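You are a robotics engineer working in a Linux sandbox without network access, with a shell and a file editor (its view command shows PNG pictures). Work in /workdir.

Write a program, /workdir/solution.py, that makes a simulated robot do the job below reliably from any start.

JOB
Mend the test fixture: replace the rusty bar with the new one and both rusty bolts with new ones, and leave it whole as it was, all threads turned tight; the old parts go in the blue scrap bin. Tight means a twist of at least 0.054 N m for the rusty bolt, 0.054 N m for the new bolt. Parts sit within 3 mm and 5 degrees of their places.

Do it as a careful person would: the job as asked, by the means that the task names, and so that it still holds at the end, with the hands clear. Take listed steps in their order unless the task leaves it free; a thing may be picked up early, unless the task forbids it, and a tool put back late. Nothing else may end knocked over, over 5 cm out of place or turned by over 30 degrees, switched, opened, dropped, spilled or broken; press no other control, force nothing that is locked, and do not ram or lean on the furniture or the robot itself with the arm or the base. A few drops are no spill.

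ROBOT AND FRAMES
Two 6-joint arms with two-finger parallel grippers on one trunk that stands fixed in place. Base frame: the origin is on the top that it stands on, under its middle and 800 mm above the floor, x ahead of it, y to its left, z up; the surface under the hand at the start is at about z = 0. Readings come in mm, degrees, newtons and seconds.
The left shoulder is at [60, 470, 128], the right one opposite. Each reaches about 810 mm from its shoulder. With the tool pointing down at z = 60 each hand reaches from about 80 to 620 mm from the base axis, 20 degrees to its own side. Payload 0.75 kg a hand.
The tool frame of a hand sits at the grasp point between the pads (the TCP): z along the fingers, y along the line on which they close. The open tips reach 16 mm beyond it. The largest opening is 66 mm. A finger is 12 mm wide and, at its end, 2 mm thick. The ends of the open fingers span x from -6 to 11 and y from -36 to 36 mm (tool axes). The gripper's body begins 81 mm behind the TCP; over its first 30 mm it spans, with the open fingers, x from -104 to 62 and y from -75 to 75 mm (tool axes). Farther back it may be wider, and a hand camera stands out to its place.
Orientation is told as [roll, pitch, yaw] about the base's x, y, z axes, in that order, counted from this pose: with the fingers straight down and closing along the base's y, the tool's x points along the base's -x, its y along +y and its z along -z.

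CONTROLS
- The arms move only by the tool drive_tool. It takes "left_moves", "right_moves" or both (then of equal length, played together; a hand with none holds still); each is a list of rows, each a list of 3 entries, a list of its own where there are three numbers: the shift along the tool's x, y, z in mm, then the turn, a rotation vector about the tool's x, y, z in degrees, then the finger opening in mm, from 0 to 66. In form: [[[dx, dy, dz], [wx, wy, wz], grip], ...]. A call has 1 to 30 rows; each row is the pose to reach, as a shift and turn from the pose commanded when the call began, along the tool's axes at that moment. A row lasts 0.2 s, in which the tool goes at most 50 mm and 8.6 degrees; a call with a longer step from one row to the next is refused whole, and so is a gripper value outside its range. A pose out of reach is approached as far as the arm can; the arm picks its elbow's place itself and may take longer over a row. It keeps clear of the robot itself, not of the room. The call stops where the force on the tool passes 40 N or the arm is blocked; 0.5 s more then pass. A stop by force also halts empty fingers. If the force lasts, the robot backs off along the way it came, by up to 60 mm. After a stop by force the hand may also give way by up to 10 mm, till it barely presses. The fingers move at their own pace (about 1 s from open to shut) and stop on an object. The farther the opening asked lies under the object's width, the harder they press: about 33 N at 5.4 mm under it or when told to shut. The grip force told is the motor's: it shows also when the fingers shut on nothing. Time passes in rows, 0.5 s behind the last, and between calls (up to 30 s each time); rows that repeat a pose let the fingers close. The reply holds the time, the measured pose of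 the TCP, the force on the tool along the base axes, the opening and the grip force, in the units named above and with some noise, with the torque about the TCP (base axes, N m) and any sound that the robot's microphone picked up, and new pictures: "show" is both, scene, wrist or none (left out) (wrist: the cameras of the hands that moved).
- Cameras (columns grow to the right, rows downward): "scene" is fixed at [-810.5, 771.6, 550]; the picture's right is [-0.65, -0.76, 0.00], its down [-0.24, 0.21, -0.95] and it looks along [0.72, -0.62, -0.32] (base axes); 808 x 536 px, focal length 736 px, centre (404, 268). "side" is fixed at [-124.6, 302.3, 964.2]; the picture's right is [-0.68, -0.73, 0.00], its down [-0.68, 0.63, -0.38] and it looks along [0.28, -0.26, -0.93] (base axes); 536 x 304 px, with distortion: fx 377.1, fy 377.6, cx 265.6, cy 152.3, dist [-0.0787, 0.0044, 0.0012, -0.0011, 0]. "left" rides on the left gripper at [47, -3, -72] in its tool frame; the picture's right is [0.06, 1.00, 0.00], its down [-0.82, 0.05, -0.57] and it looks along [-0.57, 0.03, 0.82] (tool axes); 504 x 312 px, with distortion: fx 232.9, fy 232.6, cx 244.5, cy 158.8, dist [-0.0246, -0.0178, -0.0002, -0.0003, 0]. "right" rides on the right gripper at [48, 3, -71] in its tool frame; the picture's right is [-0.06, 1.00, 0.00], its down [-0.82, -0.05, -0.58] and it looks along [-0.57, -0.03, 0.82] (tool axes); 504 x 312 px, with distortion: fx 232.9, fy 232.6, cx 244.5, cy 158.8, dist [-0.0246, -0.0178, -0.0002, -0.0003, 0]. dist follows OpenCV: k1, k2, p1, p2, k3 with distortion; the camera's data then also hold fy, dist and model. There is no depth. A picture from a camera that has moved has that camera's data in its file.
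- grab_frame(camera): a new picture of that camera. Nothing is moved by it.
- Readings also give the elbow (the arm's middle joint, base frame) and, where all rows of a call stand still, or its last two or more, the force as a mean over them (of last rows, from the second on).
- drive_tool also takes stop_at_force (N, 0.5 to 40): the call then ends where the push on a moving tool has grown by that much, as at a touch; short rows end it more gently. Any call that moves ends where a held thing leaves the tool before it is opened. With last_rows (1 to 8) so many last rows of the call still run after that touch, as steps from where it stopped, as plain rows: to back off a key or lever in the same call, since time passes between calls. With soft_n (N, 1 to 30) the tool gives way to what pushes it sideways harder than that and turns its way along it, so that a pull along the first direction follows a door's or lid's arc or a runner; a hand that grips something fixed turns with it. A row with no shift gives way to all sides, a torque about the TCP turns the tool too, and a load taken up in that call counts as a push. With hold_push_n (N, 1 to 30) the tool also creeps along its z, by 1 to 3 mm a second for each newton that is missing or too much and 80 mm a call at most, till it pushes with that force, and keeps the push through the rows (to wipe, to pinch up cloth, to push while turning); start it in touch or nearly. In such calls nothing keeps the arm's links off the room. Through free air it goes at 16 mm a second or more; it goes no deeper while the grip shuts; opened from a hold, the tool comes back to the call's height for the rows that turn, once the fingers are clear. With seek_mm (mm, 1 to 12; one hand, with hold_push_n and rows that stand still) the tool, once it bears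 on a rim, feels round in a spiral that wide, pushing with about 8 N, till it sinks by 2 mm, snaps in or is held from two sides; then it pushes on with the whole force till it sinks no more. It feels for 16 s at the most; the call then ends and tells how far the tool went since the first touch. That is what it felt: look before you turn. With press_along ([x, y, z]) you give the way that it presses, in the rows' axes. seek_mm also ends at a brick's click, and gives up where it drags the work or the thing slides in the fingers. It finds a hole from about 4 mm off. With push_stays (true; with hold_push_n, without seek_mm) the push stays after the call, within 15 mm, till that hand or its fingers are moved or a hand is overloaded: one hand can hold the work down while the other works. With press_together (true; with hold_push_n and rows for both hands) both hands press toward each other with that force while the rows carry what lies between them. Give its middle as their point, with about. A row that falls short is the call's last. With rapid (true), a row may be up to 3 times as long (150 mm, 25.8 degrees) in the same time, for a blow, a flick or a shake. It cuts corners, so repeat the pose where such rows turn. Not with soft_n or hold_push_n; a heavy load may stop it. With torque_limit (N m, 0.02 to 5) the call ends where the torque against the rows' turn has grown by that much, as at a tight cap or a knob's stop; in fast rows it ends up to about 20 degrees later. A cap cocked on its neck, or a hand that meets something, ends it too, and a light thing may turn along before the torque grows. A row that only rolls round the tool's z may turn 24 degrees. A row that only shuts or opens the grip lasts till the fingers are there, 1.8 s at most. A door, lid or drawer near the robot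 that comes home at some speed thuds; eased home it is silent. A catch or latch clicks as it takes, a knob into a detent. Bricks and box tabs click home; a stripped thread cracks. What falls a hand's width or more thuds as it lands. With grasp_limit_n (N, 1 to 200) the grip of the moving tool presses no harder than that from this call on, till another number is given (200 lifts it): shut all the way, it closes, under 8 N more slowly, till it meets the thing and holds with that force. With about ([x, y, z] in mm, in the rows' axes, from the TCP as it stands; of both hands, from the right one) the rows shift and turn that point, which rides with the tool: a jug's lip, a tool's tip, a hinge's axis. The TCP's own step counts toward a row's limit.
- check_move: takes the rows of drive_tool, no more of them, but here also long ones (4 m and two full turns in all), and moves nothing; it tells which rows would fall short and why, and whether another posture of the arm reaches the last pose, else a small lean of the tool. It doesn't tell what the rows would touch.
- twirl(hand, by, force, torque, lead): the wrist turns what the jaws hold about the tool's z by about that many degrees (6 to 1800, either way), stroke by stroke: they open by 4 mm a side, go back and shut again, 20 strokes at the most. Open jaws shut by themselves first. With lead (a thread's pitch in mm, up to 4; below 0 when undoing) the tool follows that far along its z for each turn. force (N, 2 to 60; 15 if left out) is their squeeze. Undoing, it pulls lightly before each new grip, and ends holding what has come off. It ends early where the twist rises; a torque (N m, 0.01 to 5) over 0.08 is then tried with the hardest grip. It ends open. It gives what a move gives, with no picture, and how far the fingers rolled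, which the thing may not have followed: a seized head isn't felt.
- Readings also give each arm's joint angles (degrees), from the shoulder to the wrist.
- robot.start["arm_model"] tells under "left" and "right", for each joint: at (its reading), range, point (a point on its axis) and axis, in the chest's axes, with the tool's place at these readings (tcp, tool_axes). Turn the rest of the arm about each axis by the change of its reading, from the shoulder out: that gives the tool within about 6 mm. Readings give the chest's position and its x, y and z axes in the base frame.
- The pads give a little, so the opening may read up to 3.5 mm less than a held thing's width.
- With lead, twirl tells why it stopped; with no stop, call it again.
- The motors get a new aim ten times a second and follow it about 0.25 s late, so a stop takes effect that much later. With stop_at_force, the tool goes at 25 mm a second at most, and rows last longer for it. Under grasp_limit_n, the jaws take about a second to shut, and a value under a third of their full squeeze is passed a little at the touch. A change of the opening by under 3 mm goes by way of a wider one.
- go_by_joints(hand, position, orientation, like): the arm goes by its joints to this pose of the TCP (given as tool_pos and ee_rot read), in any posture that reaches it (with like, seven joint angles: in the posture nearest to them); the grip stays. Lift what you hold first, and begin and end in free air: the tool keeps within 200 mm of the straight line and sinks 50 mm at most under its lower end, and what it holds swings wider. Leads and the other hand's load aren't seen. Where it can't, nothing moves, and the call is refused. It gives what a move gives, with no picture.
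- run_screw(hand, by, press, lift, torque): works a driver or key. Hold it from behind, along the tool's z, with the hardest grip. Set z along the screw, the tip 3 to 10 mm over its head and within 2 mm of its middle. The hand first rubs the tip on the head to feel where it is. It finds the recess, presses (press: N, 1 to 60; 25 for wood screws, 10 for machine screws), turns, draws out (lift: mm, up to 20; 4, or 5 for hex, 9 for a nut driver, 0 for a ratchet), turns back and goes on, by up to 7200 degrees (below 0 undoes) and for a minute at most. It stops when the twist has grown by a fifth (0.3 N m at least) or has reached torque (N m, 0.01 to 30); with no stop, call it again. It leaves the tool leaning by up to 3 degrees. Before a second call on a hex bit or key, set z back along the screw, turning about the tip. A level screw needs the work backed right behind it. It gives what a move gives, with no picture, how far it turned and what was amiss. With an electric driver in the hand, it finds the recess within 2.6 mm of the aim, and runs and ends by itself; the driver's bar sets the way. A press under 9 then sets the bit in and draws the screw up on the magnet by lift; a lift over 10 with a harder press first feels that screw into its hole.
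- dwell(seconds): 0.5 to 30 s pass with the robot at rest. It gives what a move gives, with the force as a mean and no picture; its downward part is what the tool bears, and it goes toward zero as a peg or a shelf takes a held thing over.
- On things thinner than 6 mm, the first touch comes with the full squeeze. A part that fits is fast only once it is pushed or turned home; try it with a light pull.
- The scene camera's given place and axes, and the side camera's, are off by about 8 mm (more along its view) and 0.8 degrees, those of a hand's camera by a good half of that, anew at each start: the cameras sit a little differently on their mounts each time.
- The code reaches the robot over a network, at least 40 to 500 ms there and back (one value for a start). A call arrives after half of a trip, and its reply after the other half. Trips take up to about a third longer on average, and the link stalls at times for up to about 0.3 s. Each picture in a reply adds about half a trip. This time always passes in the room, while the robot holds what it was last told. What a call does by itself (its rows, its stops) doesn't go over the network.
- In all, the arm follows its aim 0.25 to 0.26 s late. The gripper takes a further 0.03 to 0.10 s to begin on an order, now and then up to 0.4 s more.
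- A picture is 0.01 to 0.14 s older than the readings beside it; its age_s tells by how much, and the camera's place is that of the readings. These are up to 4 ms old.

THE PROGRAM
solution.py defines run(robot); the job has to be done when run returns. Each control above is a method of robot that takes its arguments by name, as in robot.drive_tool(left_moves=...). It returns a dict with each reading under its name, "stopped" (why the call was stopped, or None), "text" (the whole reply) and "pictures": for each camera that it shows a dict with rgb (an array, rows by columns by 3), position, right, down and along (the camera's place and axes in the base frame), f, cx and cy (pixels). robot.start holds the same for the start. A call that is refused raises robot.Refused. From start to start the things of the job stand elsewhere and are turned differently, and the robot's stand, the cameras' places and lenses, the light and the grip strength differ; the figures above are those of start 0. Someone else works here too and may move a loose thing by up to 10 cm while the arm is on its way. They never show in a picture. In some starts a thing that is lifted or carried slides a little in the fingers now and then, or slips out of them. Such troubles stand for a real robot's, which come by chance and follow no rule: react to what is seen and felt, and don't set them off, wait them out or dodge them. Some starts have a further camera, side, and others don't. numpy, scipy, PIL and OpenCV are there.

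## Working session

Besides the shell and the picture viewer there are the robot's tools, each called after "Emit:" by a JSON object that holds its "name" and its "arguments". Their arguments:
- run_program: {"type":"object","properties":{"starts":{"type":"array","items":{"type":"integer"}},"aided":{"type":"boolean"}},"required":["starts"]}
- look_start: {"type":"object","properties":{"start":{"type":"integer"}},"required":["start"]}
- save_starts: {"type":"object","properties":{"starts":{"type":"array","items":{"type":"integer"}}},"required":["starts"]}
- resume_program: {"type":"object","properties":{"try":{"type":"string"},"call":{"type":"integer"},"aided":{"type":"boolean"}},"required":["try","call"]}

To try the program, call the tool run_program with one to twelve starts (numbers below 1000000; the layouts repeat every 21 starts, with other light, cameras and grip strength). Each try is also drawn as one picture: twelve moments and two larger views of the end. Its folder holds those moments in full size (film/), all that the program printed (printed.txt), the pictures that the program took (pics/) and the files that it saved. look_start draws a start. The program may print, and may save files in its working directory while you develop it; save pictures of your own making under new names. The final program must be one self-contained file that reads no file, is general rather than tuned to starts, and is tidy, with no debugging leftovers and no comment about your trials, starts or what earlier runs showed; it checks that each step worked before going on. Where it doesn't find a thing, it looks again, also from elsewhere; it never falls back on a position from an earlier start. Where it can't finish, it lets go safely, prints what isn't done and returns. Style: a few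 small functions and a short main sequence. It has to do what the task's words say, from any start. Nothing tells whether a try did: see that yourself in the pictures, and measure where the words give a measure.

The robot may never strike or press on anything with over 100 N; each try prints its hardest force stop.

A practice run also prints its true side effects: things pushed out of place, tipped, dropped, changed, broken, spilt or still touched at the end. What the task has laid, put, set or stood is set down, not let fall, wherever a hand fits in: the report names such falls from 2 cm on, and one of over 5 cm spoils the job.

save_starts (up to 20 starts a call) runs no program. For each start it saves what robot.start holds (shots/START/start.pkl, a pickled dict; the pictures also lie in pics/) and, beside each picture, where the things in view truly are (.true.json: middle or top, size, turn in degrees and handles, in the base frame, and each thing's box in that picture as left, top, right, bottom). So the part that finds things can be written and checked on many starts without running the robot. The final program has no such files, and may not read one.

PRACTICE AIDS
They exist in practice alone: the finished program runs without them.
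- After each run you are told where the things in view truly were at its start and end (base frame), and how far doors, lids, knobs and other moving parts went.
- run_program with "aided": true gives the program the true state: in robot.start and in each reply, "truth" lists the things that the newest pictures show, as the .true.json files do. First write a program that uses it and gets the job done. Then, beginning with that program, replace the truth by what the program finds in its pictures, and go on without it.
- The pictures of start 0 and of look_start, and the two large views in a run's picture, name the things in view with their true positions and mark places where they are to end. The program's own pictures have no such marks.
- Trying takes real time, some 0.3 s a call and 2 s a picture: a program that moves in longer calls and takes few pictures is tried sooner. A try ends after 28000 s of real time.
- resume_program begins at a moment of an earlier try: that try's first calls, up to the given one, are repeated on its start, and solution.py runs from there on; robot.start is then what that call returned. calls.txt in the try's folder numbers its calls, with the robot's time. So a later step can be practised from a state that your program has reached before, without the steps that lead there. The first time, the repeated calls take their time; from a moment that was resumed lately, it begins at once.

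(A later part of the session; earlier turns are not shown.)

Emit:
{"name": "run_program", "arguments": {"starts": [111,112,113,114,115,116,117,118,119,120,124,128]}}

```text
start 111: the program ran to its end; ended at 1054 s after 532 calls; force stops 0; side effects: none; picture: runs/033_start111/film.png
truly, at the start (base frame, mm): new bar middle [-6.0, 274.0, 18.0], turned -27.0 degrees; new bolt middle [180.0, 226.0, 20.0], turned 170.0 degrees; new bolt middle [202.0, 326.0, 20.0], turned 34.0 degrees; rusty bar middle [120.0, 30.0, 63.0], turned -90.0 degrees; rusty bolt middle [120.0, 58.0, 63.0], turned -90.0 degrees; rusty bolt middle [120.0, 2.0, 63.0], turned -90.0 degrees; blue scrap bin top [146.0, -138.0, 3.0], turned -100.0 degrees; parts bin middle [365.0, -590.0, 38.0], turned -90.0 degrees; medium bolt middle [383.0, -558.0, 7.0], turned -112.0 degrees; medium bolt middle [343.0, -551.0, 8.0], turned -76.0 degrees; short bolt middle [371.0, -580.0, 14.0], turned -139.0 degrees; short bolt middle [375.0, -578.0, 8.0], turned -123.0 degrees; medium bolt middle [383.0, -584.0, 7.0], turned -124.0 degrees; medium bolt middle [352.0, -576.0, 8.0], turned -8.0 degrees; fixture leaflet middle [331.0, 280.0, 133.0], turned -90.0 degrees; pin rack middle [222.0, -635.0, 11.0], turned -90.0 degrees
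truly, at the end (base frame, mm): new bar middle [121.0, 30.0, 63.0], turned 90.0 degrees; new bolt middle [120.0, 2.0, 63.0], turned 82.0 degrees; new bolt middle [120.0, 58.0, 63.0], turned -18.0 degrees; rusty bar middle [154.0, -139.0, 16.0], turned 170.0 degrees; rusty bolt middle [103.0, -157.0, 23.0], turned 170.0 degrees; rusty bolt middle [113.0, -107.0, 23.0], turned -10.0 degrees; blue scrap bin top [146.0, -138.0, 3.0], turned -100.0 degrees; fixture leaflet middle [331.0, 280.0, 133.0], turned -90.0 degrees; spares board middle [72.0, 233.0, 12.0], turned -102.0 degrees; blue scrap bin middle [145.0, -138.0, 38.0], turned -100.0 degrees; test fixture middle [120.0, 30.0, 27.0], turned -90.0 degrees; medium bolt middle [343.0, -551.0, 8.0], turned -76.0 degrees; pin rack middle [222.0, -635.0, 11.0], turned -90.0 degrees; medium bolt middle [383.0, -558.0, 7.0], turned -112.0 degrees; medium bolt middle [352.0, -576.0, 8.0], turned -8.0 degrees; parts bin middle [365.0, -590.0, 38.0], turned -90.0 degrees
truly, parts that move: vise release button slides from 0 (shut) to 6 (open) mm: -0 at the start, -0 to -0 on the way, -0 at the end; vise handle turns from 0 (shut) to 360 (open) degrees: 0 at the start, 0 to 0 on the way, 0 at the end; vise jaw slides from 0 (shut) to 97 (open) mm: 61.6 at the start, 61.6 to 61.6 on the way, 61.6 at the end
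462s call 221  Trouble: the new bar is not where it was seen.
1054s call 532  The fixture is mended.

start 112: the program ran to its end; ended at 1002 s after 506 calls; force stops 0; side effects: none; picture: runs/033_start112/film.png
truly, at the start (base frame, mm): new bar middle [168.0, 305.0, 17.0], turned 89.0 degrees; new bolt middle [22.0, 237.0, 20.0], turned -108.0 degrees; new bolt middle [32.0, 294.0, 20.0], turned 10.0 degrees; rusty bar middle [120.0, 30.0, 63.0], turned -90.0 degrees; rusty bolt middle [120.0, 58.0, 63.0], turned -90.0 degrees; rusty bolt middle [120.0, 2.0, 63.0], turned -90.0 degrees; blue scrap bin top [177.0, -176.0, 3.0], turned -102.0 degrees; fixture leaflet middle [315.0, 269.0, 133.0], turned -90.0 degrees; parts bin middle [365.0, -590.0, 38.0], turned -90.0 degrees; medium bolt middle [383.0, -558.0, 7.0], turned -112.0 degrees; short bolt middle [371.0, -580.0, 14.0], turned -139.0 degrees; short bolt middle [375.0, -578.0, 8.0], turned -123.0 degrees; medium bolt middle [383.0, -584.0, 7.0], turned -124.0 degrees; medium bolt middle [352.0, -576.0, 8.0], turned -8.0 degrees; pin rack middle [222.0, -635.0, 11.0], turned -90.0 degrees; spares board middle [100.0, 230.0, 12.0], turned -90.0 degrees
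truly, at the end (base frame, mm): new bar middle [120.0, 30.0, 63.0], turned 91.0 degrees; new bolt middle [120.0, 2.0, 63.0], turned -132.0 degrees; new bolt middle [120.0, 58.0, 63.0], turned -78.0 degrees; rusty bar middle [188.0, -181.0, 16.0], turned 168.0 degrees; rusty bolt middle [135.0, -197.0, 23.0], turned 169.0 degrees; rusty bolt middle [144.0, -147.0, 23.0], turned 168.0 degrees; blue scrap bin top [177.0, -176.0, 3.0], turned -102.0 degrees; fixture leaflet middle [330.0, 268.0, 133.0], turned -91.0 degrees; spares board middle [100.0, 230.0, 12.0], turned -90.0 degrees; blue scrap bin middle [176.0, -176.0, 38.0], turned -102.0 degrees; test fixture middle [120.0, 30.0, 27.0], turned -90.0 degrees; pin rack middle [222.0, -635.0, 11.0], turned -90.0 degrees; medium bolt middle [383.0, -558.0, 7.0], turned -112.0 degrees; medium bolt middle [352.0, -576.0, 8.0], turned -8.0 degrees; parts bin middle [365.0, -590.0, 38.0], turned -90.0 degrees; short bolt middle [371.0, -580.0, 14.0], turned -139.0 degrees
truly, parts that move: vise release button slides from 0 (shut) to 6 (open) mm: -0 at the start, -0 to -0 on the way, -0 at the end; vise handle turns from 0 (shut) to 360 (open) degrees: 0 at the start, 0 to 0 on the way, 0 at the end; vise jaw slides from 0 (shut) to 97 (open) mm: 61.6 at the start, 61.6 to 61.6 on the way, 61.6 at the end
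1002s call 506  The fixture is mended.

start 113: the program ran to its end; ended at 1175 s after 531 calls; force stops 0; side effects: none; picture: runs/033_start113/film.png
truly, at the start (base frame, mm): new bar middle [26.0, 252.0, 13.0], turned 120.0 degrees; new bolt middle [25.0, 90.0, 20.0], turned 30.0 degrees; new bolt middle [211.0, 24.0, 20.0], turned -147.0 degrees; rusty bar middle [120.0, -70.0, 63.0], turned -90.0 degrees; rusty bolt middle [120.0, -42.0, 63.0], turned -90.0 degrees; rusty bolt middle [120.0, -98.0, 63.0], turned -90.0 degrees; blue scrap bin top [142.0, -258.0, 3.0], turned -106.0 degrees; fixture leaflet middle [353.0, 89.0, 133.0], turned -86.0 degrees; parts bin middle [432.0, -211.0, 38.0], turned -92.0 degrees; long bolt middle [555.0, 24.0, 89.0], turned -90.0 degrees; vise handle middle [564.0, -186.0, 47.0], turned to 0.0 degrees (shut 0.0, open 360.0); blue scrap bin middle [141.0, -258.0, 38.0], turned -106.0 degrees; test block middle [563.0, 41.0, 43.0], turned -90.0 degrees; vise jaw middle [564.0, -4.0, 33.0], slid to 61.6 (shut 0.0, open 97.0); spares board middle [110.0, 122.0, 12.0], turned -90.0 degrees; test fixture middle [120.0, -70.0, 27.0], turned -90.0 degrees
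truly, at the end (base frame, mm): new bar middle [120.0, -70.0, 63.0], turned 90.0 degrees; new bolt middle [120.0, -42.0, 63.0], turned -19.0 degrees; new bolt middle [120.0, -98.0, 63.0], turned -139.0 degrees; rusty bar middle [149.0, -261.0, 16.0], turned 165.0 degrees; rusty bolt middle [97.0, -273.0, 23.0], turned 164.0 degrees; rusty bolt middle [110.0, -222.0, 23.0], turned -16.0 degrees; blue scrap bin top [142.0, -258.0, 3.0], turned -106.0 degrees; blue scrap bin middle [141.0, -258.0, 38.0], turned -106.0 degrees; spares board middle [110.0, 122.0, 12.0], turned -90.0 degrees; fixture leaflet middle [353.0, 89.0, 133.0], turned -86.0 degrees; test fixture middle [120.0, -70.0, 27.0], turned -90.0 degrees; test block middle [245.0, 590.0, 34.0], turned -102.0 degrees; parts bin middle [432.0, -211.0, 38.0], turned -92.0 degrees; test block middle [395.0, 610.0, 34.0], turned -82.0 degrees
truly, parts that move: vise handle turns from 0 (shut) to 360 (open) degrees: 0 at the start, 0 to 0 on the way, 0 at the end; vise jaw slides from 0 (shut) to 97 (open) mm: 61.6 at the start, 61.6 to 61.6 on the way, 61.6 at the end; vise release button slides from 0 (shut) to 6 (open) mm: -0 at the start, -0 to -0 on the way, -0 at the end
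523s call 227  Trouble: stopped in row 7 (left hand): the held thing left the tool; the commanded pose is now the measured one.
1174s call 531  The fixture is mended.

start 114: the program ran to its end; ended at 1094 s after 513 calls; force stops 0; side effects: none; picture: runs/033_start114/film.png
truly, at the start (base frame, mm): new bar middle [205.0, 29.0, 13.0], turned 79.0 degrees; new bolt middle [170.0, 147.0, 20.0], turned 173.0 degrees; new bolt middle [215.0, 318.0, 20.0], turned 112.0 degrees; rusty bar middle [120.0, 30.0, 63.0], turned -90.0 degrees; rusty bolt middle [120.0, 58.0, 63.0], turned -90.0 degrees; rusty bolt middle [120.0, 2.0, 63.0], turned -90.0 degrees; blue scrap bin top [78.0, -203.0, 3.0], turned -70.0 degrees; fixture leaflet middle [369.0, 205.0, 133.0], turned -86.0 degrees; parts bin middle [432.0, -111.0, 38.0], turned -92.0 degrees; test fixture middle [120.0, 30.0, 27.0], turned -90.0 degrees; blue scrap bin middle [77.0, -203.0, 38.0], turned -70.0 degrees; vise handle middle [564.0, -86.0, 47.0], turned to 0.0 degrees (shut 0.0, open 360.0); spares board middle [51.0, 221.0, 12.0], turned -74.0 degrees; short bolt middle [390.0, 692.0, 70.0], turned -82.0 degrees; test block middle [245.0, 690.0, 34.0], turned -102.0 degrees; test block middle [395.0, 710.0, 34.0], turned -82.0 degrees
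truly, at the end (base frame, mm): new bar middle [121.0, 30.0, 63.0], turned 90.0 degrees; new bolt middle [120.0, 2.0, 63.0], turned 116.0 degrees; new bolt middle [120.0, 58.0, 63.0], turned -44.0 degrees; rusty bar middle [85.0, -199.0, 16.0], turned -160.0 degrees; rusty bolt middle [49.0, -238.0, 23.0], turned -160.0 degrees; rusty bolt middle [33.0, -193.0, 23.0], turned 20.0 degrees; blue scrap bin top [78.0, -203.0, 3.0], turned -70.0 degrees; blue scrap bin middle [77.0, -203.0, 38.0], turned -70.0 degrees; spares board middle [51.0, 221.0, 12.0], turned -74.0 degrees; fixture leaflet middle [369.0, 205.0, 133.0], turned -86.0 degrees; test fixture middle [120.0, 30.0, 27.0], turned -90.0 degrees; pin rack middle [222.0, -635.0, 11.0], turned -90.0 degrees; parts bin middle [364.0, -590.0, 38.0], turned -90.0 degrees; parts bin middle [432.0, -111.0, 38.0], turned -92.0 degrees; test block middle [245.0, 690.0, 34.0], turned -102.0 degrees
truly, parts that move: vise handle turns from 0 (shut) to 360 (open) degrees: 0 at the start, 0 to 0 on the way, 0 at the end; vise release button slides from 0 (shut) to 6 (open) mm: -0 at the start, -0 to -0 on the way, -0 at the end; vise jaw slides from 0 (shut) to 97 (open) mm: 61.6 at the start, 61.6 to 61.6 on the way, 61.6 at the end
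1094s call 513  The fixture is mended.

start 115: the program ran to its end; ended at 934 s after 487 calls; force stops 0; side effects: none; picture: runs/033_start115/film.png
truly, at the start (base frame, mm): new bar middle [77.0, 182.0, 21.0], turned -124.0 degrees; new bolt middle [124.0, 257.0, 20.0], turned -83.0 degrees; new bolt middle [203.0, 5.0, 20.0], turned -165.0 degrees; rusty bar middle [120.0, -70.0, 63.0], turned -90.0 degrees; rusty bolt middle [120.0, -42.0, 63.0], turned -90.0 degrees; rusty bolt middle [120.0, -98.0, 63.0], turned -90.0 degrees; blue scrap bin top [180.0, -286.0, 3.0], turned -66.0 degrees; fixture leaflet middle [340.0, 108.0, 133.0], turned -91.0 degrees; parts bin middle [432.0, -211.0, 38.0], turned -92.0 degrees; vise release button middle [515.0, -73.0, 48.0], slid to -0.0 (shut 0.0, open 6.0); blue scrap bin middle [180.0, -286.0, 38.0], turned -66.0 degrees; vise jaw middle [564.0, -4.0, 33.0], slid to 61.6 (shut 0.0, open 97.0); spares board middle [116.0, 121.0, 12.0], turned -101.0 degrees; vise handle middle [564.0, -186.0, 47.0], turned to 0.0 degrees (shut 0.0, open 360.0); test fixture middle [120.0, -70.0, 27.0], turned -90.0 degrees
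truly, at the end (base frame, mm): new bar middle [120.0, -70.0, 63.0], turned -90.0 degrees; new bolt middle [120.0, -98.0, 63.0], turned -141.0 degrees; new bolt middle [120.0, -42.0, 63.0], turned 163.0 degrees; rusty bar middle [188.0, -281.0, 16.0], turned -156.0 degrees; rusty bolt middle [156.0, -323.0, 23.0], turned -156.0 degrees; rusty bolt middle [134.0, -275.0, 23.0], turned -156.0 degrees; blue scrap bin top [180.0, -286.0, 3.0], turned -66.0 degrees; blue scrap bin middle [180.0, -286.0, 38.0], turned -66.0 degrees; spares board middle [116.0, 121.0, 12.0], turned -101.0 degrees; fixture leaflet middle [340.0, 108.0, 133.0], turned -91.0 degrees; test fixture middle [120.0, -70.0, 27.0], turned -90.0 degrees; test block middle [245.0, 590.0, 34.0], turned -102.0 degrees; parts bin middle [432.0, -211.0, 38.0], turned -92.0 degrees; test block middle [395.0, 610.0, 34.0], turned -82.0 degrees
truly, parts that move: vise release button slides from 0 (shut) to 6 (open) mm: -0 at the start, -0 to -0 on the way, -0 at the end; vise jaw slides from 0 (shut) to 97 (open) mm: 61.6 at the start, 61.6 to 61.6 on the way, 61.6 at the end; vise handle turns from 0 (shut) to 360 (open) degrees: 0 at the start, 0 to 0 on the way, 0 at the end; bench scale tare button slides from 0 (shut) to 2 (open) mm: -0 at the start, -0 to -0 on the way, -0 at the end
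934s call 487  The fixture is mended.

start 116: the program ran to its end; ended at 1074 s after 500 calls; force stops 0; side effects: none; picture: runs/033_start116/film.png
truly, at the start (base frame, mm): new bar middle [81.0, 203.0, 21.0], turned -178.0 degrees; new bolt middle [203.0, -38.0, 20.0], turned -89.0 degrees; new bolt middle [78.0, 51.0, 20.0], turned -33.0 degrees; rusty bar middle [120.0, -70.0, 63.0], turned -90.0 degrees; rusty bolt middle [120.0, -42.0, 63.0], turned -90.0 degrees; rusty bolt middle [120.0, -98.0, 63.0], turned -90.0 degrees; blue scrap bin top [66.0, -257.0, 3.0], turned -81.0 degrees; fixture leaflet middle [371.0, 161.0, 133.0], turned -95.0 degrees; long bolt middle [555.0, 24.0, 89.0], turned -90.0 degrees; vise release button middle [515.0, -73.0, 48.0], slid to -0.0 (shut 0.0, open 6.0); test block middle [563.0, 41.0, 43.0], turned -90.0 degrees; vise jaw middle [564.0, -4.0, 33.0], slid to 61.6 (shut 0.0, open 97.0); spares board middle [131.0, 155.0, 12.0], turned -73.0 degrees; test fixture middle [120.0, -70.0, 27.0], turned -90.0 degrees; parts bin middle [432.0, -211.0, 38.0], turned -92.0 degrees; medium bolt middle [383.0, -658.0, 7.0], turned -112.0 degrees
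truly, at the end (base frame, mm): new bar middle [120.0, -70.0, 63.0], turned 90.0 degrees; new bolt middle [120.0, -98.0, 63.0], turned -137.0 degrees; new bolt middle [120.0, -42.0, 63.0], turned -77.0 degrees; rusty bar middle [76.0, -257.0, 16.0], turned -171.0 degrees; rusty bolt middle [35.0, -292.0, 23.0], turned 129.0 degrees; rusty bolt middle [25.0, -242.0, 23.0], turned 9.0 degrees; blue scrap bin top [66.0, -257.0, 3.0], turned -81.0 degrees; blue scrap bin middle [65.0, -257.0, 38.0], turned -81.0 degrees; spares board middle [131.0, 155.0, 12.0], turned -73.0 degrees; fixture leaflet middle [371.0, 161.0, 133.0], turned -95.0 degrees; test fixture middle [120.0, -70.0, 27.0], turned -90.0 degrees; test block middle [245.0, 590.0, 34.0], turned -102.0 degrees; parts bin middle [432.0, -211.0, 38.0], turned -92.0 degrees; test block middle [395.0, 610.0, 34.0], turned -82.0 degrees
truly, parts that move: vise release button slides from 0 (shut) to 6 (open) mm: -0 at the start, -0 to -0 on the way, -0 at the end; vise jaw slides from 0 (shut) to 97 (open) mm: 61.6 at the start, 61.6 to 61.6 on the way, 61.6 at the end; bench scale tare button slides from 0 (shut) to 2 (open) mm: -0 at the start, -0 to -0 on the way, -0 at the end; vise handle turns from 0 (shut) to 360 (open) degrees: 0 at the start, 0 to 0 on the way, 0 at the end
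1073s call 500  The fixture is mended.

start 117: the program ran to its end; ended at 1157 s after 495 calls; force stops 0; side effects: none; picture: runs/033_start117/film.png
truly, at the start (base frame, mm): new bar middle [-3.0, 170.0, 13.0], turned 29.0 degrees; new bolt middle [220.0, 64.0, 20.0], turned 54.0 degrees; new bolt middle [210.0, -50.0, 20.0], turned -46.0 degrees; rusty bar middle [120.0, -120.0, 63.0], turned -90.0 degrees; rusty bolt middle [120.0, -92.0, 63.0], turned -90.0 degrees; rusty bolt middle [120.0, -148.0, 63.0], turned -90.0 degrees; blue scrap bin top [171.0, -307.0, 3.0], turned -97.0 degrees; short bolt middle [390.0, 542.0, 70.0], turned -82.0 degrees; test block middle [395.0, 560.0, 34.0], turned -82.0 degrees; sash bolt middle [673.0, 494.0, 236.0], slid to -0.0 (shut 0.0, open 22.0); blue scrap bin middle [171.0, -307.0, 38.0], turned -97.0 degrees; test block middle [245.0, 540.0, 34.0], turned -102.0 degrees; sash lever middle [669.0, 520.0, 117.0], turned to -0.0 degrees (shut 0.0, open 80.0); sun gear middle [535.0, 560.0, 11.0], turned -176.0 degrees; gauge slider middle [595.0, 738.0, 202.0], slid to 0.0 (shut 0.0, open 130.0); parts bin middle [432.0, -261.0, 38.0], turned -92.0 degrees
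truly, at the end (base frame, mm): new bar middle [120.0, -119.0, 63.0], turned 90.0 degrees; new bolt middle [120.0, -148.0, 63.0], turned 42.0 degrees; new bolt middle [120.0, -92.0, 63.0], turned -78.0 degrees; rusty bar middle [181.0, -309.0, 16.0], turned 173.0 degrees; rusty bolt middle [132.0, -329.0, 23.0], turned 173.0 degrees; rusty bolt middle [137.0, -283.0, 23.0], turned -7.0 degrees; blue scrap bin top [171.0, -307.0, 3.0], turned -97.0 degrees; blue scrap bin middle [171.0, -307.0, 38.0], turned -97.0 degrees; test fixture middle [120.0, -120.0, 27.0], turned -90.0 degrees; test block middle [245.0, 540.0, 34.0], turned -102.0 degrees; fixture leaflet middle [364.0, 113.0, 133.0], turned -86.0 degrees; spares board middle [130.0, 62.0, 12.0], turned -84.0 degrees; parts bin middle [432.0, -261.0, 38.0], turned -92.0 degrees; short bolt middle [390.0, 542.0, 70.0], turned -82.0 degrees; test block middle [395.0, 560.0, 34.0], turned -82.0 degrees
truly, parts that move: sash bolt slides from 0 (shut) to 22 (open) mm: -0 at the start, -0 to -0 on the way, -0 at the end; sash lever turns from 0 (shut) to 80 (open) degrees: -0 at the start, -0 to -0 on the way, -0 at the end; gauge slider slides from 0 (shut) to 130 (open) mm: 0 at the start, 0 to 0 on the way, 0 at the end; vise handle turns from 0 (shut) to 360 (open) degrees: 0 at the start, 0 to 0 on the way, 0 at the end; vise release button slides from 0 (shut) to 6 (open) mm: -0 at the start, -0 to -0 on the way, -0 at the end; vise jaw slides from 0 (shut) to 97 (open) mm: 61.6 at the start, 61.6 to 61.6 on the way, 61.6 at the end
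264s call 99  Trouble: the rusty bolt is not seen in the fingers.
1156s call 495  The fixture is mended.

start 118: the program ran to its end; ended at 1040 s after 567 calls; force stops 0; side effects: none; picture: runs/033_start118/film.png
truly, at the start (base frame, mm): new bar middle [65.0, 230.0, 21.0], turned -107.0 degrees; new bolt middle [227.0, 104.0, 20.0], turned 27.0 degrees; new bolt middle [136.0, 310.0, 7.0], turned 34.0 degrees; rusty bar middle [120.0, 30.0, 63.0], turned -90.0 degrees; rusty bolt middle [120.0, 58.0, 63.0], turned -90.0 degrees; rusty bolt middle [120.0, 2.0, 63.0], turned -90.0 degrees; blue scrap bin top [121.0, -134.0, 3.0], turned -96.0 degrees; parts bin middle [365.0, -590.0, 38.0], turned -90.0 degrees; medium bolt middle [383.0, -558.0, 7.0], turned -112.0 degrees; short bolt middle [371.0, -580.0, 14.0], turned -139.0 degrees; short bolt middle [375.0, -578.0, 8.0], turned -123.0 degrees; medium bolt middle [352.0, -576.0, 8.0], turned -8.0 degrees; medium bolt middle [383.0, -584.0, 7.0], turned -124.0 degrees; pin rack middle [222.0, -635.0, 11.0], turned -90.0 degrees; short bolt middle [390.0, 692.0, 70.0], turned -82.0 degrees; fixture leaflet middle [377.0, 244.0, 133.0], turned -89.0 degrees
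truly, at the end (base frame, mm): new bar middle [120.0, 31.0, 63.0], turned -90.0 degrees; new bolt middle [120.0, 2.0, 63.0], turned -25.0 degrees; new bolt middle [120.0, 58.0, 63.0], turned -91.0 degrees; rusty bar middle [129.0, -137.0, 16.0], turned 174.0 degrees; rusty bolt middle [80.0, -156.0, 23.0], turned 174.0 degrees; rusty bolt middle [84.0, -105.0, 23.0], turned -5.0 degrees; blue scrap bin top [121.0, -134.0, 3.0], turned -96.0 degrees; spares board middle [96.0, 221.0, 12.0], turned -107.0 degrees; fixture leaflet middle [377.0, 244.0, 133.0], turned -89.0 degrees; blue scrap bin middle [121.0, -134.0, 38.0], turned -96.0 degrees; test fixture middle [120.0, 30.0, 27.0], turned -90.0 degrees; pin rack middle [222.0, -635.0, 11.0], turned -90.0 degrees; medium bolt middle [383.0, -558.0, 7.0], turned -112.0 degrees; parts bin middle [365.0, -590.0, 38.0], turned -90.0 degrees; short bolt middle [371.0, -580.0, 14.0], turned -139.0 degrees; parts bin middle [432.0, -111.0, 38.0], turned -92.0 degrees
truly, parts that move: sash bolt slides from 0 (shut) to 22 (open) mm: -0 at the start, -0 to -0 on the way, -0 at the end; vise release button slides from 0 (shut) to 6 (open) mm: -0 at the start, -0 to -0 on the way, -0 at the end; vise handle turns from 0 (shut) to 360 (open) degrees: 0 at the start, 0 to 0 on the way, 0 at the end; vise jaw slides from 0 (shut) to 97 (open) mm: 61.6 at the start, 61.6 to 61.6 on the way, 61.6 at the end
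1040s call 567  The fixture is mended.

start 119: the program ran to its end; ended at 1076 s after 530 calls; force stops 0; side effects: none; picture: runs/033_start119/film.png
truly, at the start (base frame, mm): new bar middle [199.0, 214.0, 13.0], turned -111.0 degrees; new bolt middle [52.0, 106.0, 28.0], turned -94.0 degrees; new bolt middle [132.0, 233.0, 20.0], turned -118.0 degrees; rusty bar middle [120.0, -70.0, 63.0], turned -90.0 degrees; rusty bolt middle [120.0, -42.0, 63.0], turned -90.0 degrees; rusty bolt middle [120.0, -98.0, 63.0], turned -90.0 degrees; blue scrap bin top [104.0, -258.0, 3.0], turned -82.0 degrees; fixture leaflet middle [364.0, 135.0, 133.0], turned -92.0 degrees; parts bin middle [432.0, -211.0, 38.0], turned -92.0 degrees; vise release button middle [515.0, -73.0, 48.0], slid to -0.0 (shut 0.0, open 6.0); vise handle middle [564.0, -186.0, 47.0], turned to 0.0 degrees (shut 0.0, open 360.0); test fixture middle [120.0, -70.0, 27.0], turned -90.0 degrees; test block middle [563.0, 41.0, 43.0], turned -90.0 degrees; vise jaw middle [564.0, -4.0, 33.0], slid to 61.6 (shut 0.0, open 97.0); blue scrap bin middle [104.0, -259.0, 38.0], turned -82.0 degrees; spares board middle [26.0, 153.0, 12.0], turned -69.0 degrees
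truly, at the end (base frame, mm): new bar middle [120.0, -70.0, 63.0], turned 90.0 degrees; new bolt middle [120.0, -42.0, 63.0], turned -140.0 degrees; new bolt middle [120.0, -98.0, 63.0], turned -142.0 degrees; rusty bar middle [113.0, -261.0, 16.0], turned -172.0 degrees; rusty bolt middle [74.0, -297.0, 23.0], turned -173.0 degrees; rusty bolt middle [65.0, -242.0, 23.0], turned 6.0 degrees; blue scrap bin top [104.0, -258.0, 3.0], turned -82.0 degrees; blue scrap bin middle [104.0, -259.0, 38.0], turned -82.0 degrees; spares board middle [26.0, 153.0, 12.0], turned -69.0 degrees; fixture leaflet middle [364.0, 135.0, 133.0], turned -92.0 degrees; test fixture middle [120.0, -70.0, 27.0], turned -90.0 degrees; test block middle [245.0, 590.0, 34.0], turned -102.0 degrees; parts bin middle [432.0, -211.0, 38.0], turned -92.0 degrees; test block middle [395.0, 610.0, 34.0], turned -82.0 degrees
truly, parts that move: vise release button slides from 0 (shut) to 6 (open) mm: -0 at the start, -0 to -0 on the way, -0 at the end; vise handle turns from 0 (shut) to 360 (open) degrees: 0 at the start, 0 to 0 on the way, 0 at the end; vise jaw slides from 0 (shut) to 97 (open) mm: 61.6 at the start, 61.6 to 61.6 on the way, 61.6 at the end; bench scale tare button slides from 0 (shut) to 2 (open) mm: -0 at the start, -0 to -0 on the way, -0 at the end
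1076s call 530  The fixture is mended.

start 120: the program ran to its end; ended at 1047 s after 501 calls; force stops 0; side effects: none; picture: runs/033_start120/film.png
truly, at the start (base frame, mm): new bar middle [137.0, 258.0, 13.0], turned 175.0 degrees; new bolt middle [71.0, 132.0, 28.0], turned -145.0 degrees; new bolt middle [218.0, 72.0, 20.0], turned -23.0 degrees; rusty bar middle [120.0, -70.0, 63.0], turned -90.0 degrees; rusty bolt middle [120.0, -42.0, 63.0], turned -90.0 degrees; rusty bolt middle [120.0, -98.0, 63.0], turned -90.0 degrees; blue scrap bin top [125.0, -296.0, 3.0], turned -119.0 degrees; fixture leaflet middle [353.0, 82.0, 133.0], turned -87.0 degrees; parts bin middle [432.0, -211.0, 38.0], turned -92.0 degrees; vise handle middle [564.0, -186.0, 47.0], turned to 0.0 degrees (shut 0.0, open 360.0); test block middle [563.0, 41.0, 43.0], turned -90.0 degrees; vise jaw middle [564.0, -4.0, 33.0], slid to 61.6 (shut 0.0, open 97.0); blue scrap bin middle [125.0, -296.0, 38.0], turned -119.0 degrees; spares board middle [92.0, 140.0, 12.0], turned -102.0 degrees; test fixture middle [120.0, -70.0, 27.0], turned -90.0 degrees
truly, at the end (base frame, mm): new bar middle [120.0, -70.0, 63.0], turned 90.0 degrees; new bolt middle [120.0, -42.0, 63.0], turned -139.0 degrees; new bolt middle [120.0, -98.0, 63.0], turned -18.0 degrees; rusty bar middle [134.0, -302.0, 16.0], turned -29.0 degrees; rusty bolt middle [81.0, -303.0, 23.0], turned 151.0 degrees; rusty bolt middle [105.0, -258.0, 23.0], turned -29.0 degrees; blue scrap bin top [125.0, -296.0, 3.0], turned -119.0 degrees; blue scrap bin middle [125.0, -296.0, 38.0], turned -119.0 degrees; spares board middle [92.0, 140.0, 12.0], turned -102.0 degrees; fixture leaflet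 middle [353.0, 82.0, 133.0], turned -87.0 degrees; test fixture middle [120.0, -70.0, 27.0], turned -90.0 degrees; test block middle [245.0, 590.0, 34.0], turned -102.0 degrees; parts bin middle [432.0, -211.0, 38.0], turned -92.0 degrees; short bolt middle [390.0, 592.0, 70.0], turned -82.0 degrees; test block middle [395.0, 610.0, 34.0], turned -82.0 degrees
truly, parts that move: vise handle turns from 0 (shut) to 360 (open) degrees: 0 at the start, 0 to 0 on the way, 0 at the end; vise jaw slides from 0 (shut) to 97 (open) mm: 61.6 at the start, 61.6 to 61.6 on the way, 61.6 at the end; bench scale tare button slides from 0 (shut) to 2 (open) mm: -0 at the start, -0 to -0 on the way, -0 at the end
1047s call 501  The fixture is mended.

start 124: the program ran to its end; ended at 1291 s after 602 calls; force stops 0; side effects: none; picture: runs/033_start124/film.png
truly, at the start (base frame, mm): new bar middle [130.0, 259.0, 13.0], turned 103.0 degrees; new bolt middle [105.0, 40.0, 20.0], turned 93.0 degrees; new bolt middle [168.0, 66.0, 20.0], turned -172.0 degrees; rusty bar middle [120.0, -70.0, 63.0], turned -90.0 degrees; rusty bolt middle [120.0, -42.0, 63.0], turned -90.0 degrees; rusty bolt middle [120.0, -98.0, 63.0], turned -90.0 degrees; blue scrap bin top [37.0, -261.0, 3.0], turned -108.0 degrees; fixture leaflet middle [343.0, 176.0, 133.0], turned -95.0 degrees; long bolt middle [555.0, 24.0, 89.0], turned -90.0 degrees; parts bin middle [432.0, -211.0, 38.0], turned -92.0 degrees; test block middle [563.0, 41.0, 43.0], turned -90.0 degrees; vise release button middle [515.0, -73.0, 48.0], slid to -0.0 (shut 0.0, open 6.0); spares board middle [100.0, 130.0, 12.0], turned -90.0 degrees; vise jaw middle [564.0, -4.0, 33.0], slid to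 61.6 (shut 0.0, open 97.0); test fixture middle [120.0, -70.0, 27.0], turned -90.0 degrees; blue scrap bin middle [36.0, -261.0, 38.0], turned -108.0 degrees
truly, at the end (base frame, mm): new bar middle [120.0, -70.0, 63.0], turned 90.0 degrees; new bolt middle [120.0, -42.0, 63.0], turned 78.0 degrees; new bolt middle [120.0, -98.0, 63.0], turned 171.0 degrees; rusty bar middle [52.0, -264.0, 16.0], turned 161.0 degrees; rusty bolt middle [-5.0, -273.0, 23.0], turned 100.0 degrees; rusty bolt middle [11.0, -226.0, 23.0], turned 161.0 degrees; blue scrap bin top [39.0, -260.0, 3.0], turned -109.0 degrees; blue scrap bin middle [39.0, -260.0, 38.0], turned -109.0 degrees; fixture leaflet middle [343.0, 176.0, 133.0], turned -95.0 degrees; spares board middle [100.0, 130.0, 12.0], turned -90.0 degrees; test fixture middle [120.0, -70.0, 27.0], turned -90.0 degrees; test block middle [245.0, 590.0, 34.0], turned -102.0 degrees; parts bin middle [432.0, -211.0, 38.0], turned -92.0 degrees; test block middle [395.0, 610.0, 34.0], turned -82.0 degrees
truly, parts that move: vise release button slides from 0 (shut) to 6 (open) mm: -0 at the start, -0 to -0 on the way, -0 at the end; vise jaw slides from 0 (shut) to 97 (open) mm: 61.6 at the start, 61.6 to 61.6 on the way, 61.6 at the end; vise handle turns from 0 (shut) to 360 (open) degrees: 0 at the start, 0 to 0 on the way, 0 at the end
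443s call 199  Trouble: stopped in row 10 (right hand): the held thing left the tool; the commanded pose is now the measured one.
526s call 236  Trouble: the rusty bar is not seen in the fingers.
714s call 333  Trouble: the new bolt is not where it was seen.
791s call 363  Trouble: the new bolt is not where it was seen.
1291s call 602  The fixture is mended.

start 128: the program ran to its end; ended at 948 s after 494 calls; force stops 0; side effects: none; picture: runs/033_start128/film.png
truly, at the start (base frame, mm): new bar middle [84.0, 161.0, 21.0], turned -178.0 degrees; new bolt middle [214.0, 214.0, 20.0], turned -151.0 degrees; new bolt middle [224.0, -138.0, 20.0], turned 163.0 degrees; rusty bar middle [120.0, -70.0, 63.0], turned -90.0 degrees; rusty bolt middle [120.0, -42.0, 63.0], turned -90.0 degrees; rusty bolt middle [120.0, -98.0, 63.0], turned -90.0 degrees; blue scrap bin top [57.0, -293.0, 3.0], turned -104.0 degrees; fixture leaflet middle [377.0, 142.0, 133.0], turned -94.0 degrees; long bolt middle [555.0, 24.0, 89.0], turned -90.0 degrees; parts bin middle [432.0, -211.0, 38.0], turned -92.0 degrees; test block middle [563.0, 41.0, 43.0], turned -90.0 degrees; vise jaw middle [564.0, -4.0, 33.0], slid to 61.6 (shut 0.0, open 97.0); spares board middle [130.0, 112.0, 12.0], turned -101.0 degrees; vise handle middle [564.0, -186.0, 47.0], turned to 0.0 degrees (shut 0.0, open 360.0); test fixture middle [120.0, -70.0, 27.0], turned -90.0 degrees; blue scrap bin middle [57.0, -293.0, 38.0], turned -104.0 degrees
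truly, at the end (base frame, mm): new bar middle [120.0, -70.0, 63.0], turned 90.0 degrees; new bolt middle [120.0, -98.0, 63.0], turned 152.0 degrees; new bolt middle [120.0, -42.0, 63.0], turned 160.0 degrees; rusty bar middle [66.0, -297.0, 16.0], turned -14.0 degrees; rusty bolt middle [16.0, -312.0, 23.0], turned 166.0 degrees; rusty bolt middle [26.0, -260.0, 23.0], turned 168.0 degrees; blue scrap bin top [57.0, -293.0, 3.0], turned -104.0 degrees; blue scrap bin middle [57.0, -293.0, 38.0], turned -104.0 degrees; spares board middle [130.0, 112.0, 12.0], turned -101.0 degrees; fixture leaflet middle [377.0, 142.0, 133.0], turned -94.0 degrees; test fixture middle [120.0, -70.0, 27.0], turned -90.0 degrees; test block middle [245.0, 590.0, 34.0], turned -102.0 degrees; parts bin middle [432.0, -211.0, 38.0], turned -92.0 degrees; short bolt middle [390.0, 592.0, 70.0], turned -82.0 degrees; test block middle [395.0, 610.0, 34.0], turned -82.0 degrees
truly, parts that move: vise jaw slides from 0 (shut) to 97 (open) mm: 61.6 at the start, 61.6 to 61.6 on the way, 61.6 at the end; vise handle turns from 0 (shut) to 360 (open) degrees: 0 at the start, 0 to 0 on the way, 0 at the end; bench scale tare button slides from 0 (shut) to 2 (open) mm: -0 at the start, -0 to -0 on the way, -0 at the end; vise release button slides from 0 (shut) to 6 (open) mm: -0 at the start, -0 to -0 on the way, -0 at the end
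948s call 494  The fixture is mended.
```

```bash
cd /workdir; show(){ echo "== $1"; awk -v a=$2 -v b=$3 '$2>=a && $2<=b' runs/033_start$1/out.txt | grep -v "fixture 0\.[0-9]* \|> withdraw" | cut -c1-150; }; grep located runs/033_start111/out.txt; show 111 214 250; show 113 220 262; show 117 92 112; grep located runs/033_start124/out.txt; show 124 190 262;  show 124 326 395
```

```text
  40.9   22     located scrap bin at [ 143. -136.    0.] -100 0.0
  40.9   22     located new bar at [ -7. 278.  13.] 60 3.0
  40.9   22     located new bolt at [179.  231.5  37.5] 22 0.0
  40.9   22     located new bolt at [200.  330.5  37.5] 0 0.0
 503.8  245     located new bar at [-11.5 330.5  17. ] 55 0.0
== 111
 449.8  216     fit36 new bar 0.91/138/1.6 d [-0.2  0.3  0.4] at [ -6.9 277.7  12.9] 64 7.7
 449.8  216     plan left 153 8 
 462.2  221     poor37 new bar 0.04/131/4.9
 462.2  221 PRINT Trouble: the new bar is not where it was seen.
 467.5  224 > survey
 503.8  245     located new bar at [-11.5 330.5  17. ] 55 0.0
 503.8  245 > fit_bar new bar
 503.8  245 > pick new bar
 503.8  245     plan left -35 0 
 529.4  249     poor60 new bar 0.77/138/5.7
 529.4  249     fit60 new bar 0.77/138/5.7 d [ -7.3 -16.6  -7.3] at [-21.2 325.1  11.9] 60 2.8
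 529.4  249     plan left 150 3 
== 113
 511.1  221     fit37 new bar 0.86/119/0.5 d [ 0.2  0.2 -0.9] at [ 22.2 251.   11.3] 30 1.2
 517.2  224     settle 2 [ 0.5  0.5 -0.1  0.2  0.1 -0. ]
 517.2  224 > take left new bar 35
 521.0  226     go [ 0.8  0.6 -1.2  0.2  0.1 -0. ] F [-0.5 -1.2 -1.6] Tz -0.02 op 25.4
 521.0  226 > lay_bar new bar
 523.4  227   ! ['lay_bar'] ['stopped in row 7 (left hand): the held thing left the tool; the commanded pose is now the measured one']
 523.4  227 PRINT Trouble: stopped in row 7 (left hand): the held thing left the tool; the commanded pose is now the measured one.
 526.3  229 > survey
 529.5  230     go [ 2.8 -0.3  3.3 -0.8 -0.1 -0.5] F [-0.2 -0.6 -0.3] Tz 0.04 op 66.1
 564.8  250     located new bar at [ 35.  270.5  13. ] 45 0.0
 564.8  250 > fit_bar new bar
 564.8  250 > pick new bar
 564.8  250     plan left -45 12 
 590.1  254     fit60 new bar 0.91/136/1.4 d [-0.3  2.3  3.7] at [ 37.1 268.1  12.1] 46 1.3
 590.1  254     plan left -44 13 
 597.7  258     fit61 new bar 0.89/118/1.0 d [-0.4  0.3 -2. ] at [ 36.1 268.8  13.3] 46 1.3
 605.5  262     settle 3 [-0.4  0.5 -0.4 -0.  -0.1  0. ]
 605.5  262 > take left new bar 35
== 117
 248.6   92     settle 2 [-0.6 -0.6  0.3  0.1 -0.1  0. ]
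 253.6   94     go [-0.4 -0.8 -0.4 -0.  -0.1 -0.1] F [-0.4  2.2 -0.3] Tz 0.03 op 16.6
 253.6   94 < comes_out True
 253.6   94 > take right rusty bolt 50
 258.1   96     go [-0.1 -0.8 -0.7  0.   0.1  0.3] F [-0.8  0.5 -1.1] Tz 0.0 op 16.0
 263.5   99     fit26 scrap bin 0.85/143/1.0 d [ 1.3 -2.9 -0.3] at [ 166.8 -309.4   -0. ] -96 0.0
 263.5   99     poor27 rusty bolt 0.46/22/1.3
 263.5   99     poor28 rusty bolt 0.17/30/2.1
 263.5   99 PRINT Trouble: the rusty bolt is not seen in the fingers.
 265.8  100 > scrap rusty bolt
 269.6  102     fit29 scrap bin 0.84/176/0.9 d [-1.  -0.9  0.8] at [ 168.6 -308.6   -0. ] -96 0.0
 269.6  102     fit30 rusty bolt 0.63/25/1.3 d [0.3 1.3 6.3] at [  55.7 -312.9  188. ] 90 1.8 rel [-0.6  0.1 17.4] 2.1
 269.6  102 > set_down rusty bolt scrap bin
 276.7  104     go [ 0.1 -1.1 -1.  -0.2  0.1  0.1] F [-0.2 -1.1 -3.8] Tz -0.05 op 16.0
 278.7  105     go [-0.  -0.3 -1.1 -0.2 -0.1  0.1] F [-0.1 -0.2 -1.9] Tz 0.02 op 16.0
 282.2  107     go [ 0.4  0.5 -0.3  0.2 -0.1  0.2] F [-0.1 -0.5 -0.2] Tz 0.0 op 23.1
 284.5  109 > scrap rusty bolt
 284.5  109 > unscrew rusty bolt
 284.5  109 > inspect right
 287.8  111     fit31 test fixture 0.84/245/0.6 d [ 0.5  1.9 -0.4] at [ 116.2 -122.4    0. ] 0 0.0
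  42.2   22     located scrap bin at [  39.5 -262.     0. ] -107 0.0
  42.2   22     located new bar at [131.  261.5  13. ] 12 0.0
  42.2   22     located new bolt at [171.5  68.   37.5] 38 0.0
  42.2   22     located new bolt at [153.5 194.   16.5] -100 84.0
 483.6  222     located rusty bar at [ 293. -304.   29.] -43 13.0
 757.4  357     located new bolt at [150.5 197.    8.5] -3 84.0
 839.3  388     located new bolt at [110.   42.5  37.5] 0 0.0
== 124
 426.1  190     fit32 test fixture 0.90/281/0.5 d [ 0.5  0.3 -1.1] at [121.1 -69.6   0. ] 0 0.0
 430.1  193     fit33 test fixture 0.85/224/0.5 d [ 0.4 -0.1 -0.2] at [121.  -69.8   0. ] 0 0.0
 434.2  195     settle 1 [ 0.4  0.4 -0.9 -0.3 -0.  -0.2]
 434.2  195 > take right rusty bar 35
 437.7  197     go [ 0.3  0.9 -1.6 -0.1 -0.1 -0.1] F [ 0.4  5.  -1.9] Tz 0.04 op 25.5
 442.6  199   ! ['view_bin'] ['heard: thud', 'stopped in row 10 (right hand): the held thing left the tool; the commanded pose is now the measured one
 442.6  199 PRINT Trouble: stopped in row 10 (right hand): the held thing left the tool; the commanded pose is now the measured one.
 443.6  200 > survey
 447.8  201     go [-0.3  0.3  5.   1.1 -0.7  0. ] F [-0.8 -0.5  3.1] Tz -0.03 op 0.0
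 483.6  222     located rusty bar at [ 293. -304.   29.] -43 13.0
 483.6  222 > scrap rusty bar
 483.6  222 > pick rusty bar
 483.6  222     plan right 49 13 
 505.4  225     fit56 rusty bar 0.50/137/2.5 d [ 5.3 -2.9  2.9] at [ 291.8 -300.6   26.5] -42 12.1
 505.4  225     plan right 49 12 
 512.5  229     fit57 rusty bar 0.50/126/1.8 d [ 0.3 -1.8  1.7] at [ 292.2 -300.1   25.2] -41 11.5
 516.4  231     settle 1 [-0.  -0.4 -0.5 -0.1 -0.  -0.2]
 516.4  231 > take right rusty bar 35
 519.9  233     go [-1.4  0.5 -1.5 -0.   0.3  0.3] F [ 1.5  1.  -3.5] Tz 0.01 op 26.3
 526.2  236     fit58 scrap bin 0.77/147/3.8 d [-6.3 12.4 -1.8] at [  38.  -259.6    0. ] -109 0.0
 526.2  236     poor59 rusty bar 0.43/119/4.6
 526.2  236     poor60 rusty bar 0.56/116/5.2
 526.2  236 PRINT Trouble: the rusty bar is not seen in the fingers.
 527.9  237 > survey
 567.8  259 > scrap rusty bar
 571.5  261     fit72 scrap bin 0.84/120/1.0 d [-0.5  0.6 -0.7] at [  40. -261.    0.] -109 0.0
 571.5  261     poor73 rusty bar 0.43/119/1.6
 571.5  261     poor74 rusty bar 0.44/96/2.1
 571.5  261     fit74 rusty bar 0.44/96/2.1 d [-0.3 -3.3 -6.6] at [ 116.9 -348.8  183.9] -45 14.9 rel [10.   0.1  5.9] 14.7
 571.5  261 > set_down rusty bar scrap bin
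== 124
 699.0  326     go [-0.1 -0.1 -0.1 -0.1 -0.  -0.2] F [-0.5  2.7 -3. ] Tz 0.03 op 15.8
 701.1  327     go [-0.4 -0.7  1.1 -0.1  0.1  0.1] F [ 0.1  1.2 -2.7] Tz 0.0 op 15.8
 704.0  329     go [-1.5  0.3  1.5  0.   0.2  0.2] F [ 0.8 -2.8 -0.1] Tz 0.02 op 28.7
 704.0  329 > insert new bolt 28
 704.0  329 > pick new bolt
 704.0  329     plan left 180 34 RELAY [ 66.5 257.   37.5]
 714.0  333     poor92 new bolt 0.28/48/1.4
 714.0  333 PRINT Trouble: the new bolt is not where it was seen.
 718.6  336 > survey
 732.2  346     fixture 0.78* 0.41 0.78 0.65 0.27 0.63 0.65* 0.76 0.67* 0.61* 0.56* at [125.9 -67.2  -0. ] 1 0.0 [ 0.4  0.1 -0.7 -2.9  1.2  0.6]
 757.4  357     located new bolt at [150.5 197.    8.5] -3 84.0
 757.4  357 > insert new bolt 28
 757.4  357 > pick new bolt
 757.4  357     plan left 97 0 RELAY [194.  254.   37.5]
 787.2  361     poor115 new bolt 0.39/61/1.3
 787.2  361     fit115 new bolt 0.39/61/1.3 d [-1.4  1.4 -2. ] at [151.3 198.    9.2] -11 83.8
 787.2  361     plan left 90 0 RELAY [194.  254.   37.5]
 791.2  363     poor116 new bolt 0.33/60/3.9
 791.2  363 PRINT Trouble: the new bolt is not where it was seen.
 796.7  366 > survey
 839.3  388     fixture 0.74* 0.04 0.73 0.72 0.27 0.73 0.68* 0.73 0.70* 0.63* 0.51* at [124.9 -69.3  -0. ] 0 0.0 [-0.5 -0.9  0.4  0.6 -0.3 -0.2]
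 839.3  388     located new bolt at [110.   42.5  37.5] 0 0.0
 839.3  388 > insert new bolt 28
 839.3  388 > pick new bolt
 839.3  388     plan left -120 25 
 875.1  392     fit139 new bolt 0.86/45/1.7 d [-2.8  4.2  0. ] at [107.3  43.   37.9] 3 0.1
 875.1  392     plan left -117 25 
```

```bash
cd /workdir; ls; ls src dev runs | head -200; wc -l src/*
```

```text
dev
pics
runs
shots
solution.py
src
start0
tmp
dev:
arm0.py
base.py
crop.py
dry.py
e1.py
e10.py
e11.py
e12.py
e13.py
e2.py
e3.py
e4.py
e5.py
e6.py
e7.py
e8.py
e9.py
ed.py
fit0.py
fv.py
harness.py
inj.py
inj2.py
inj3.py
lab.py
lib.py
mk.py
mont.py
moved.py
mp.py
sel.py
summ.py
t1.py
t10.py
t11.py
t12.py
t13.py
t14.py
t15.py
t16.py
t17.py
t18.py
t19.py
t2.py
t20.py
t21.py
t22.py
t23.py
t24.py
t25.py
t26.py
t27.py
t28.py
t29.py
t3.py
t30.py
t31.py
t32.py
t33.py
t34.py
t35.py
t36.py
t37.py
t38.py
t39.py
t4.py
t40.py
t41.py
t42.py
t43.py
t44.py
t45.py
t46.py
t47.py
t48.py
t49.py
t5.py
t50.py
t51.py
t52.py
t53.py
t54.py
t6.py
t60.py
t61.py
t62.py
t7.py
t70.py
t71.py
t72.py
t73.py
t74.py
t75.py
t8.py
t9.py
tr.py
undef.py
vis0.py

runs:
002_start1
004_start0
005_start0
005_start13
005_start2
005_start3
005_start4
005_start6
006_start0
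007_start0
008_start0
009_start0
010_start0
011_start0
012_start0
013_start0
014_start1
014_start2
014_start3
014_start4
015_start10
015_start11
015_start12
015_start13
015_start5
015_start6
015_start7
015_start8
015_start9
016_start14
016_start15
016_start16
016_start17
017_start17
018_start24
018_start34
018_start35
018_start37
019_start37
020_start37
021_start37
022_start18
023_start25
023_start27
023_start33
023_start55
024_start42
024_start43
024_start44
024_start47
024_start49
024_start50
024_start51
024_start53
025_start45
025_start52
025_start56
025_start57
025_start58
025_start59
025_start60
025_start61
025_start62
025_start68
025_start70
025_start76
026_start68
027_start52
027_start57
027_start60
027_start68
028_start52
028_start63
028_start64
028_start65
028_start66
028_start67
029_start0
029_start1
029_start2
029_start5
030_start12
030_start8
030_start9
031_start100
031_start101
031_start102
031_start104
031_start105
031_start106
031_start107
031_start108
031_start109
031_start110
032_start107
033_start111
033_start112
033_start113
033_start114
  159 src/a_geom.py
   54 src/b_models.py
  157 src/c_view.py
   87 src/d_belief.py
  220 src/e_arm.py
   90 src/f_plan.py
  126 src/g_bench.py
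  119 src/g_find.py
  265 src/h_job.py
  176 src/i_bolts.py
   69 src/j_main.py
 1522 total
```

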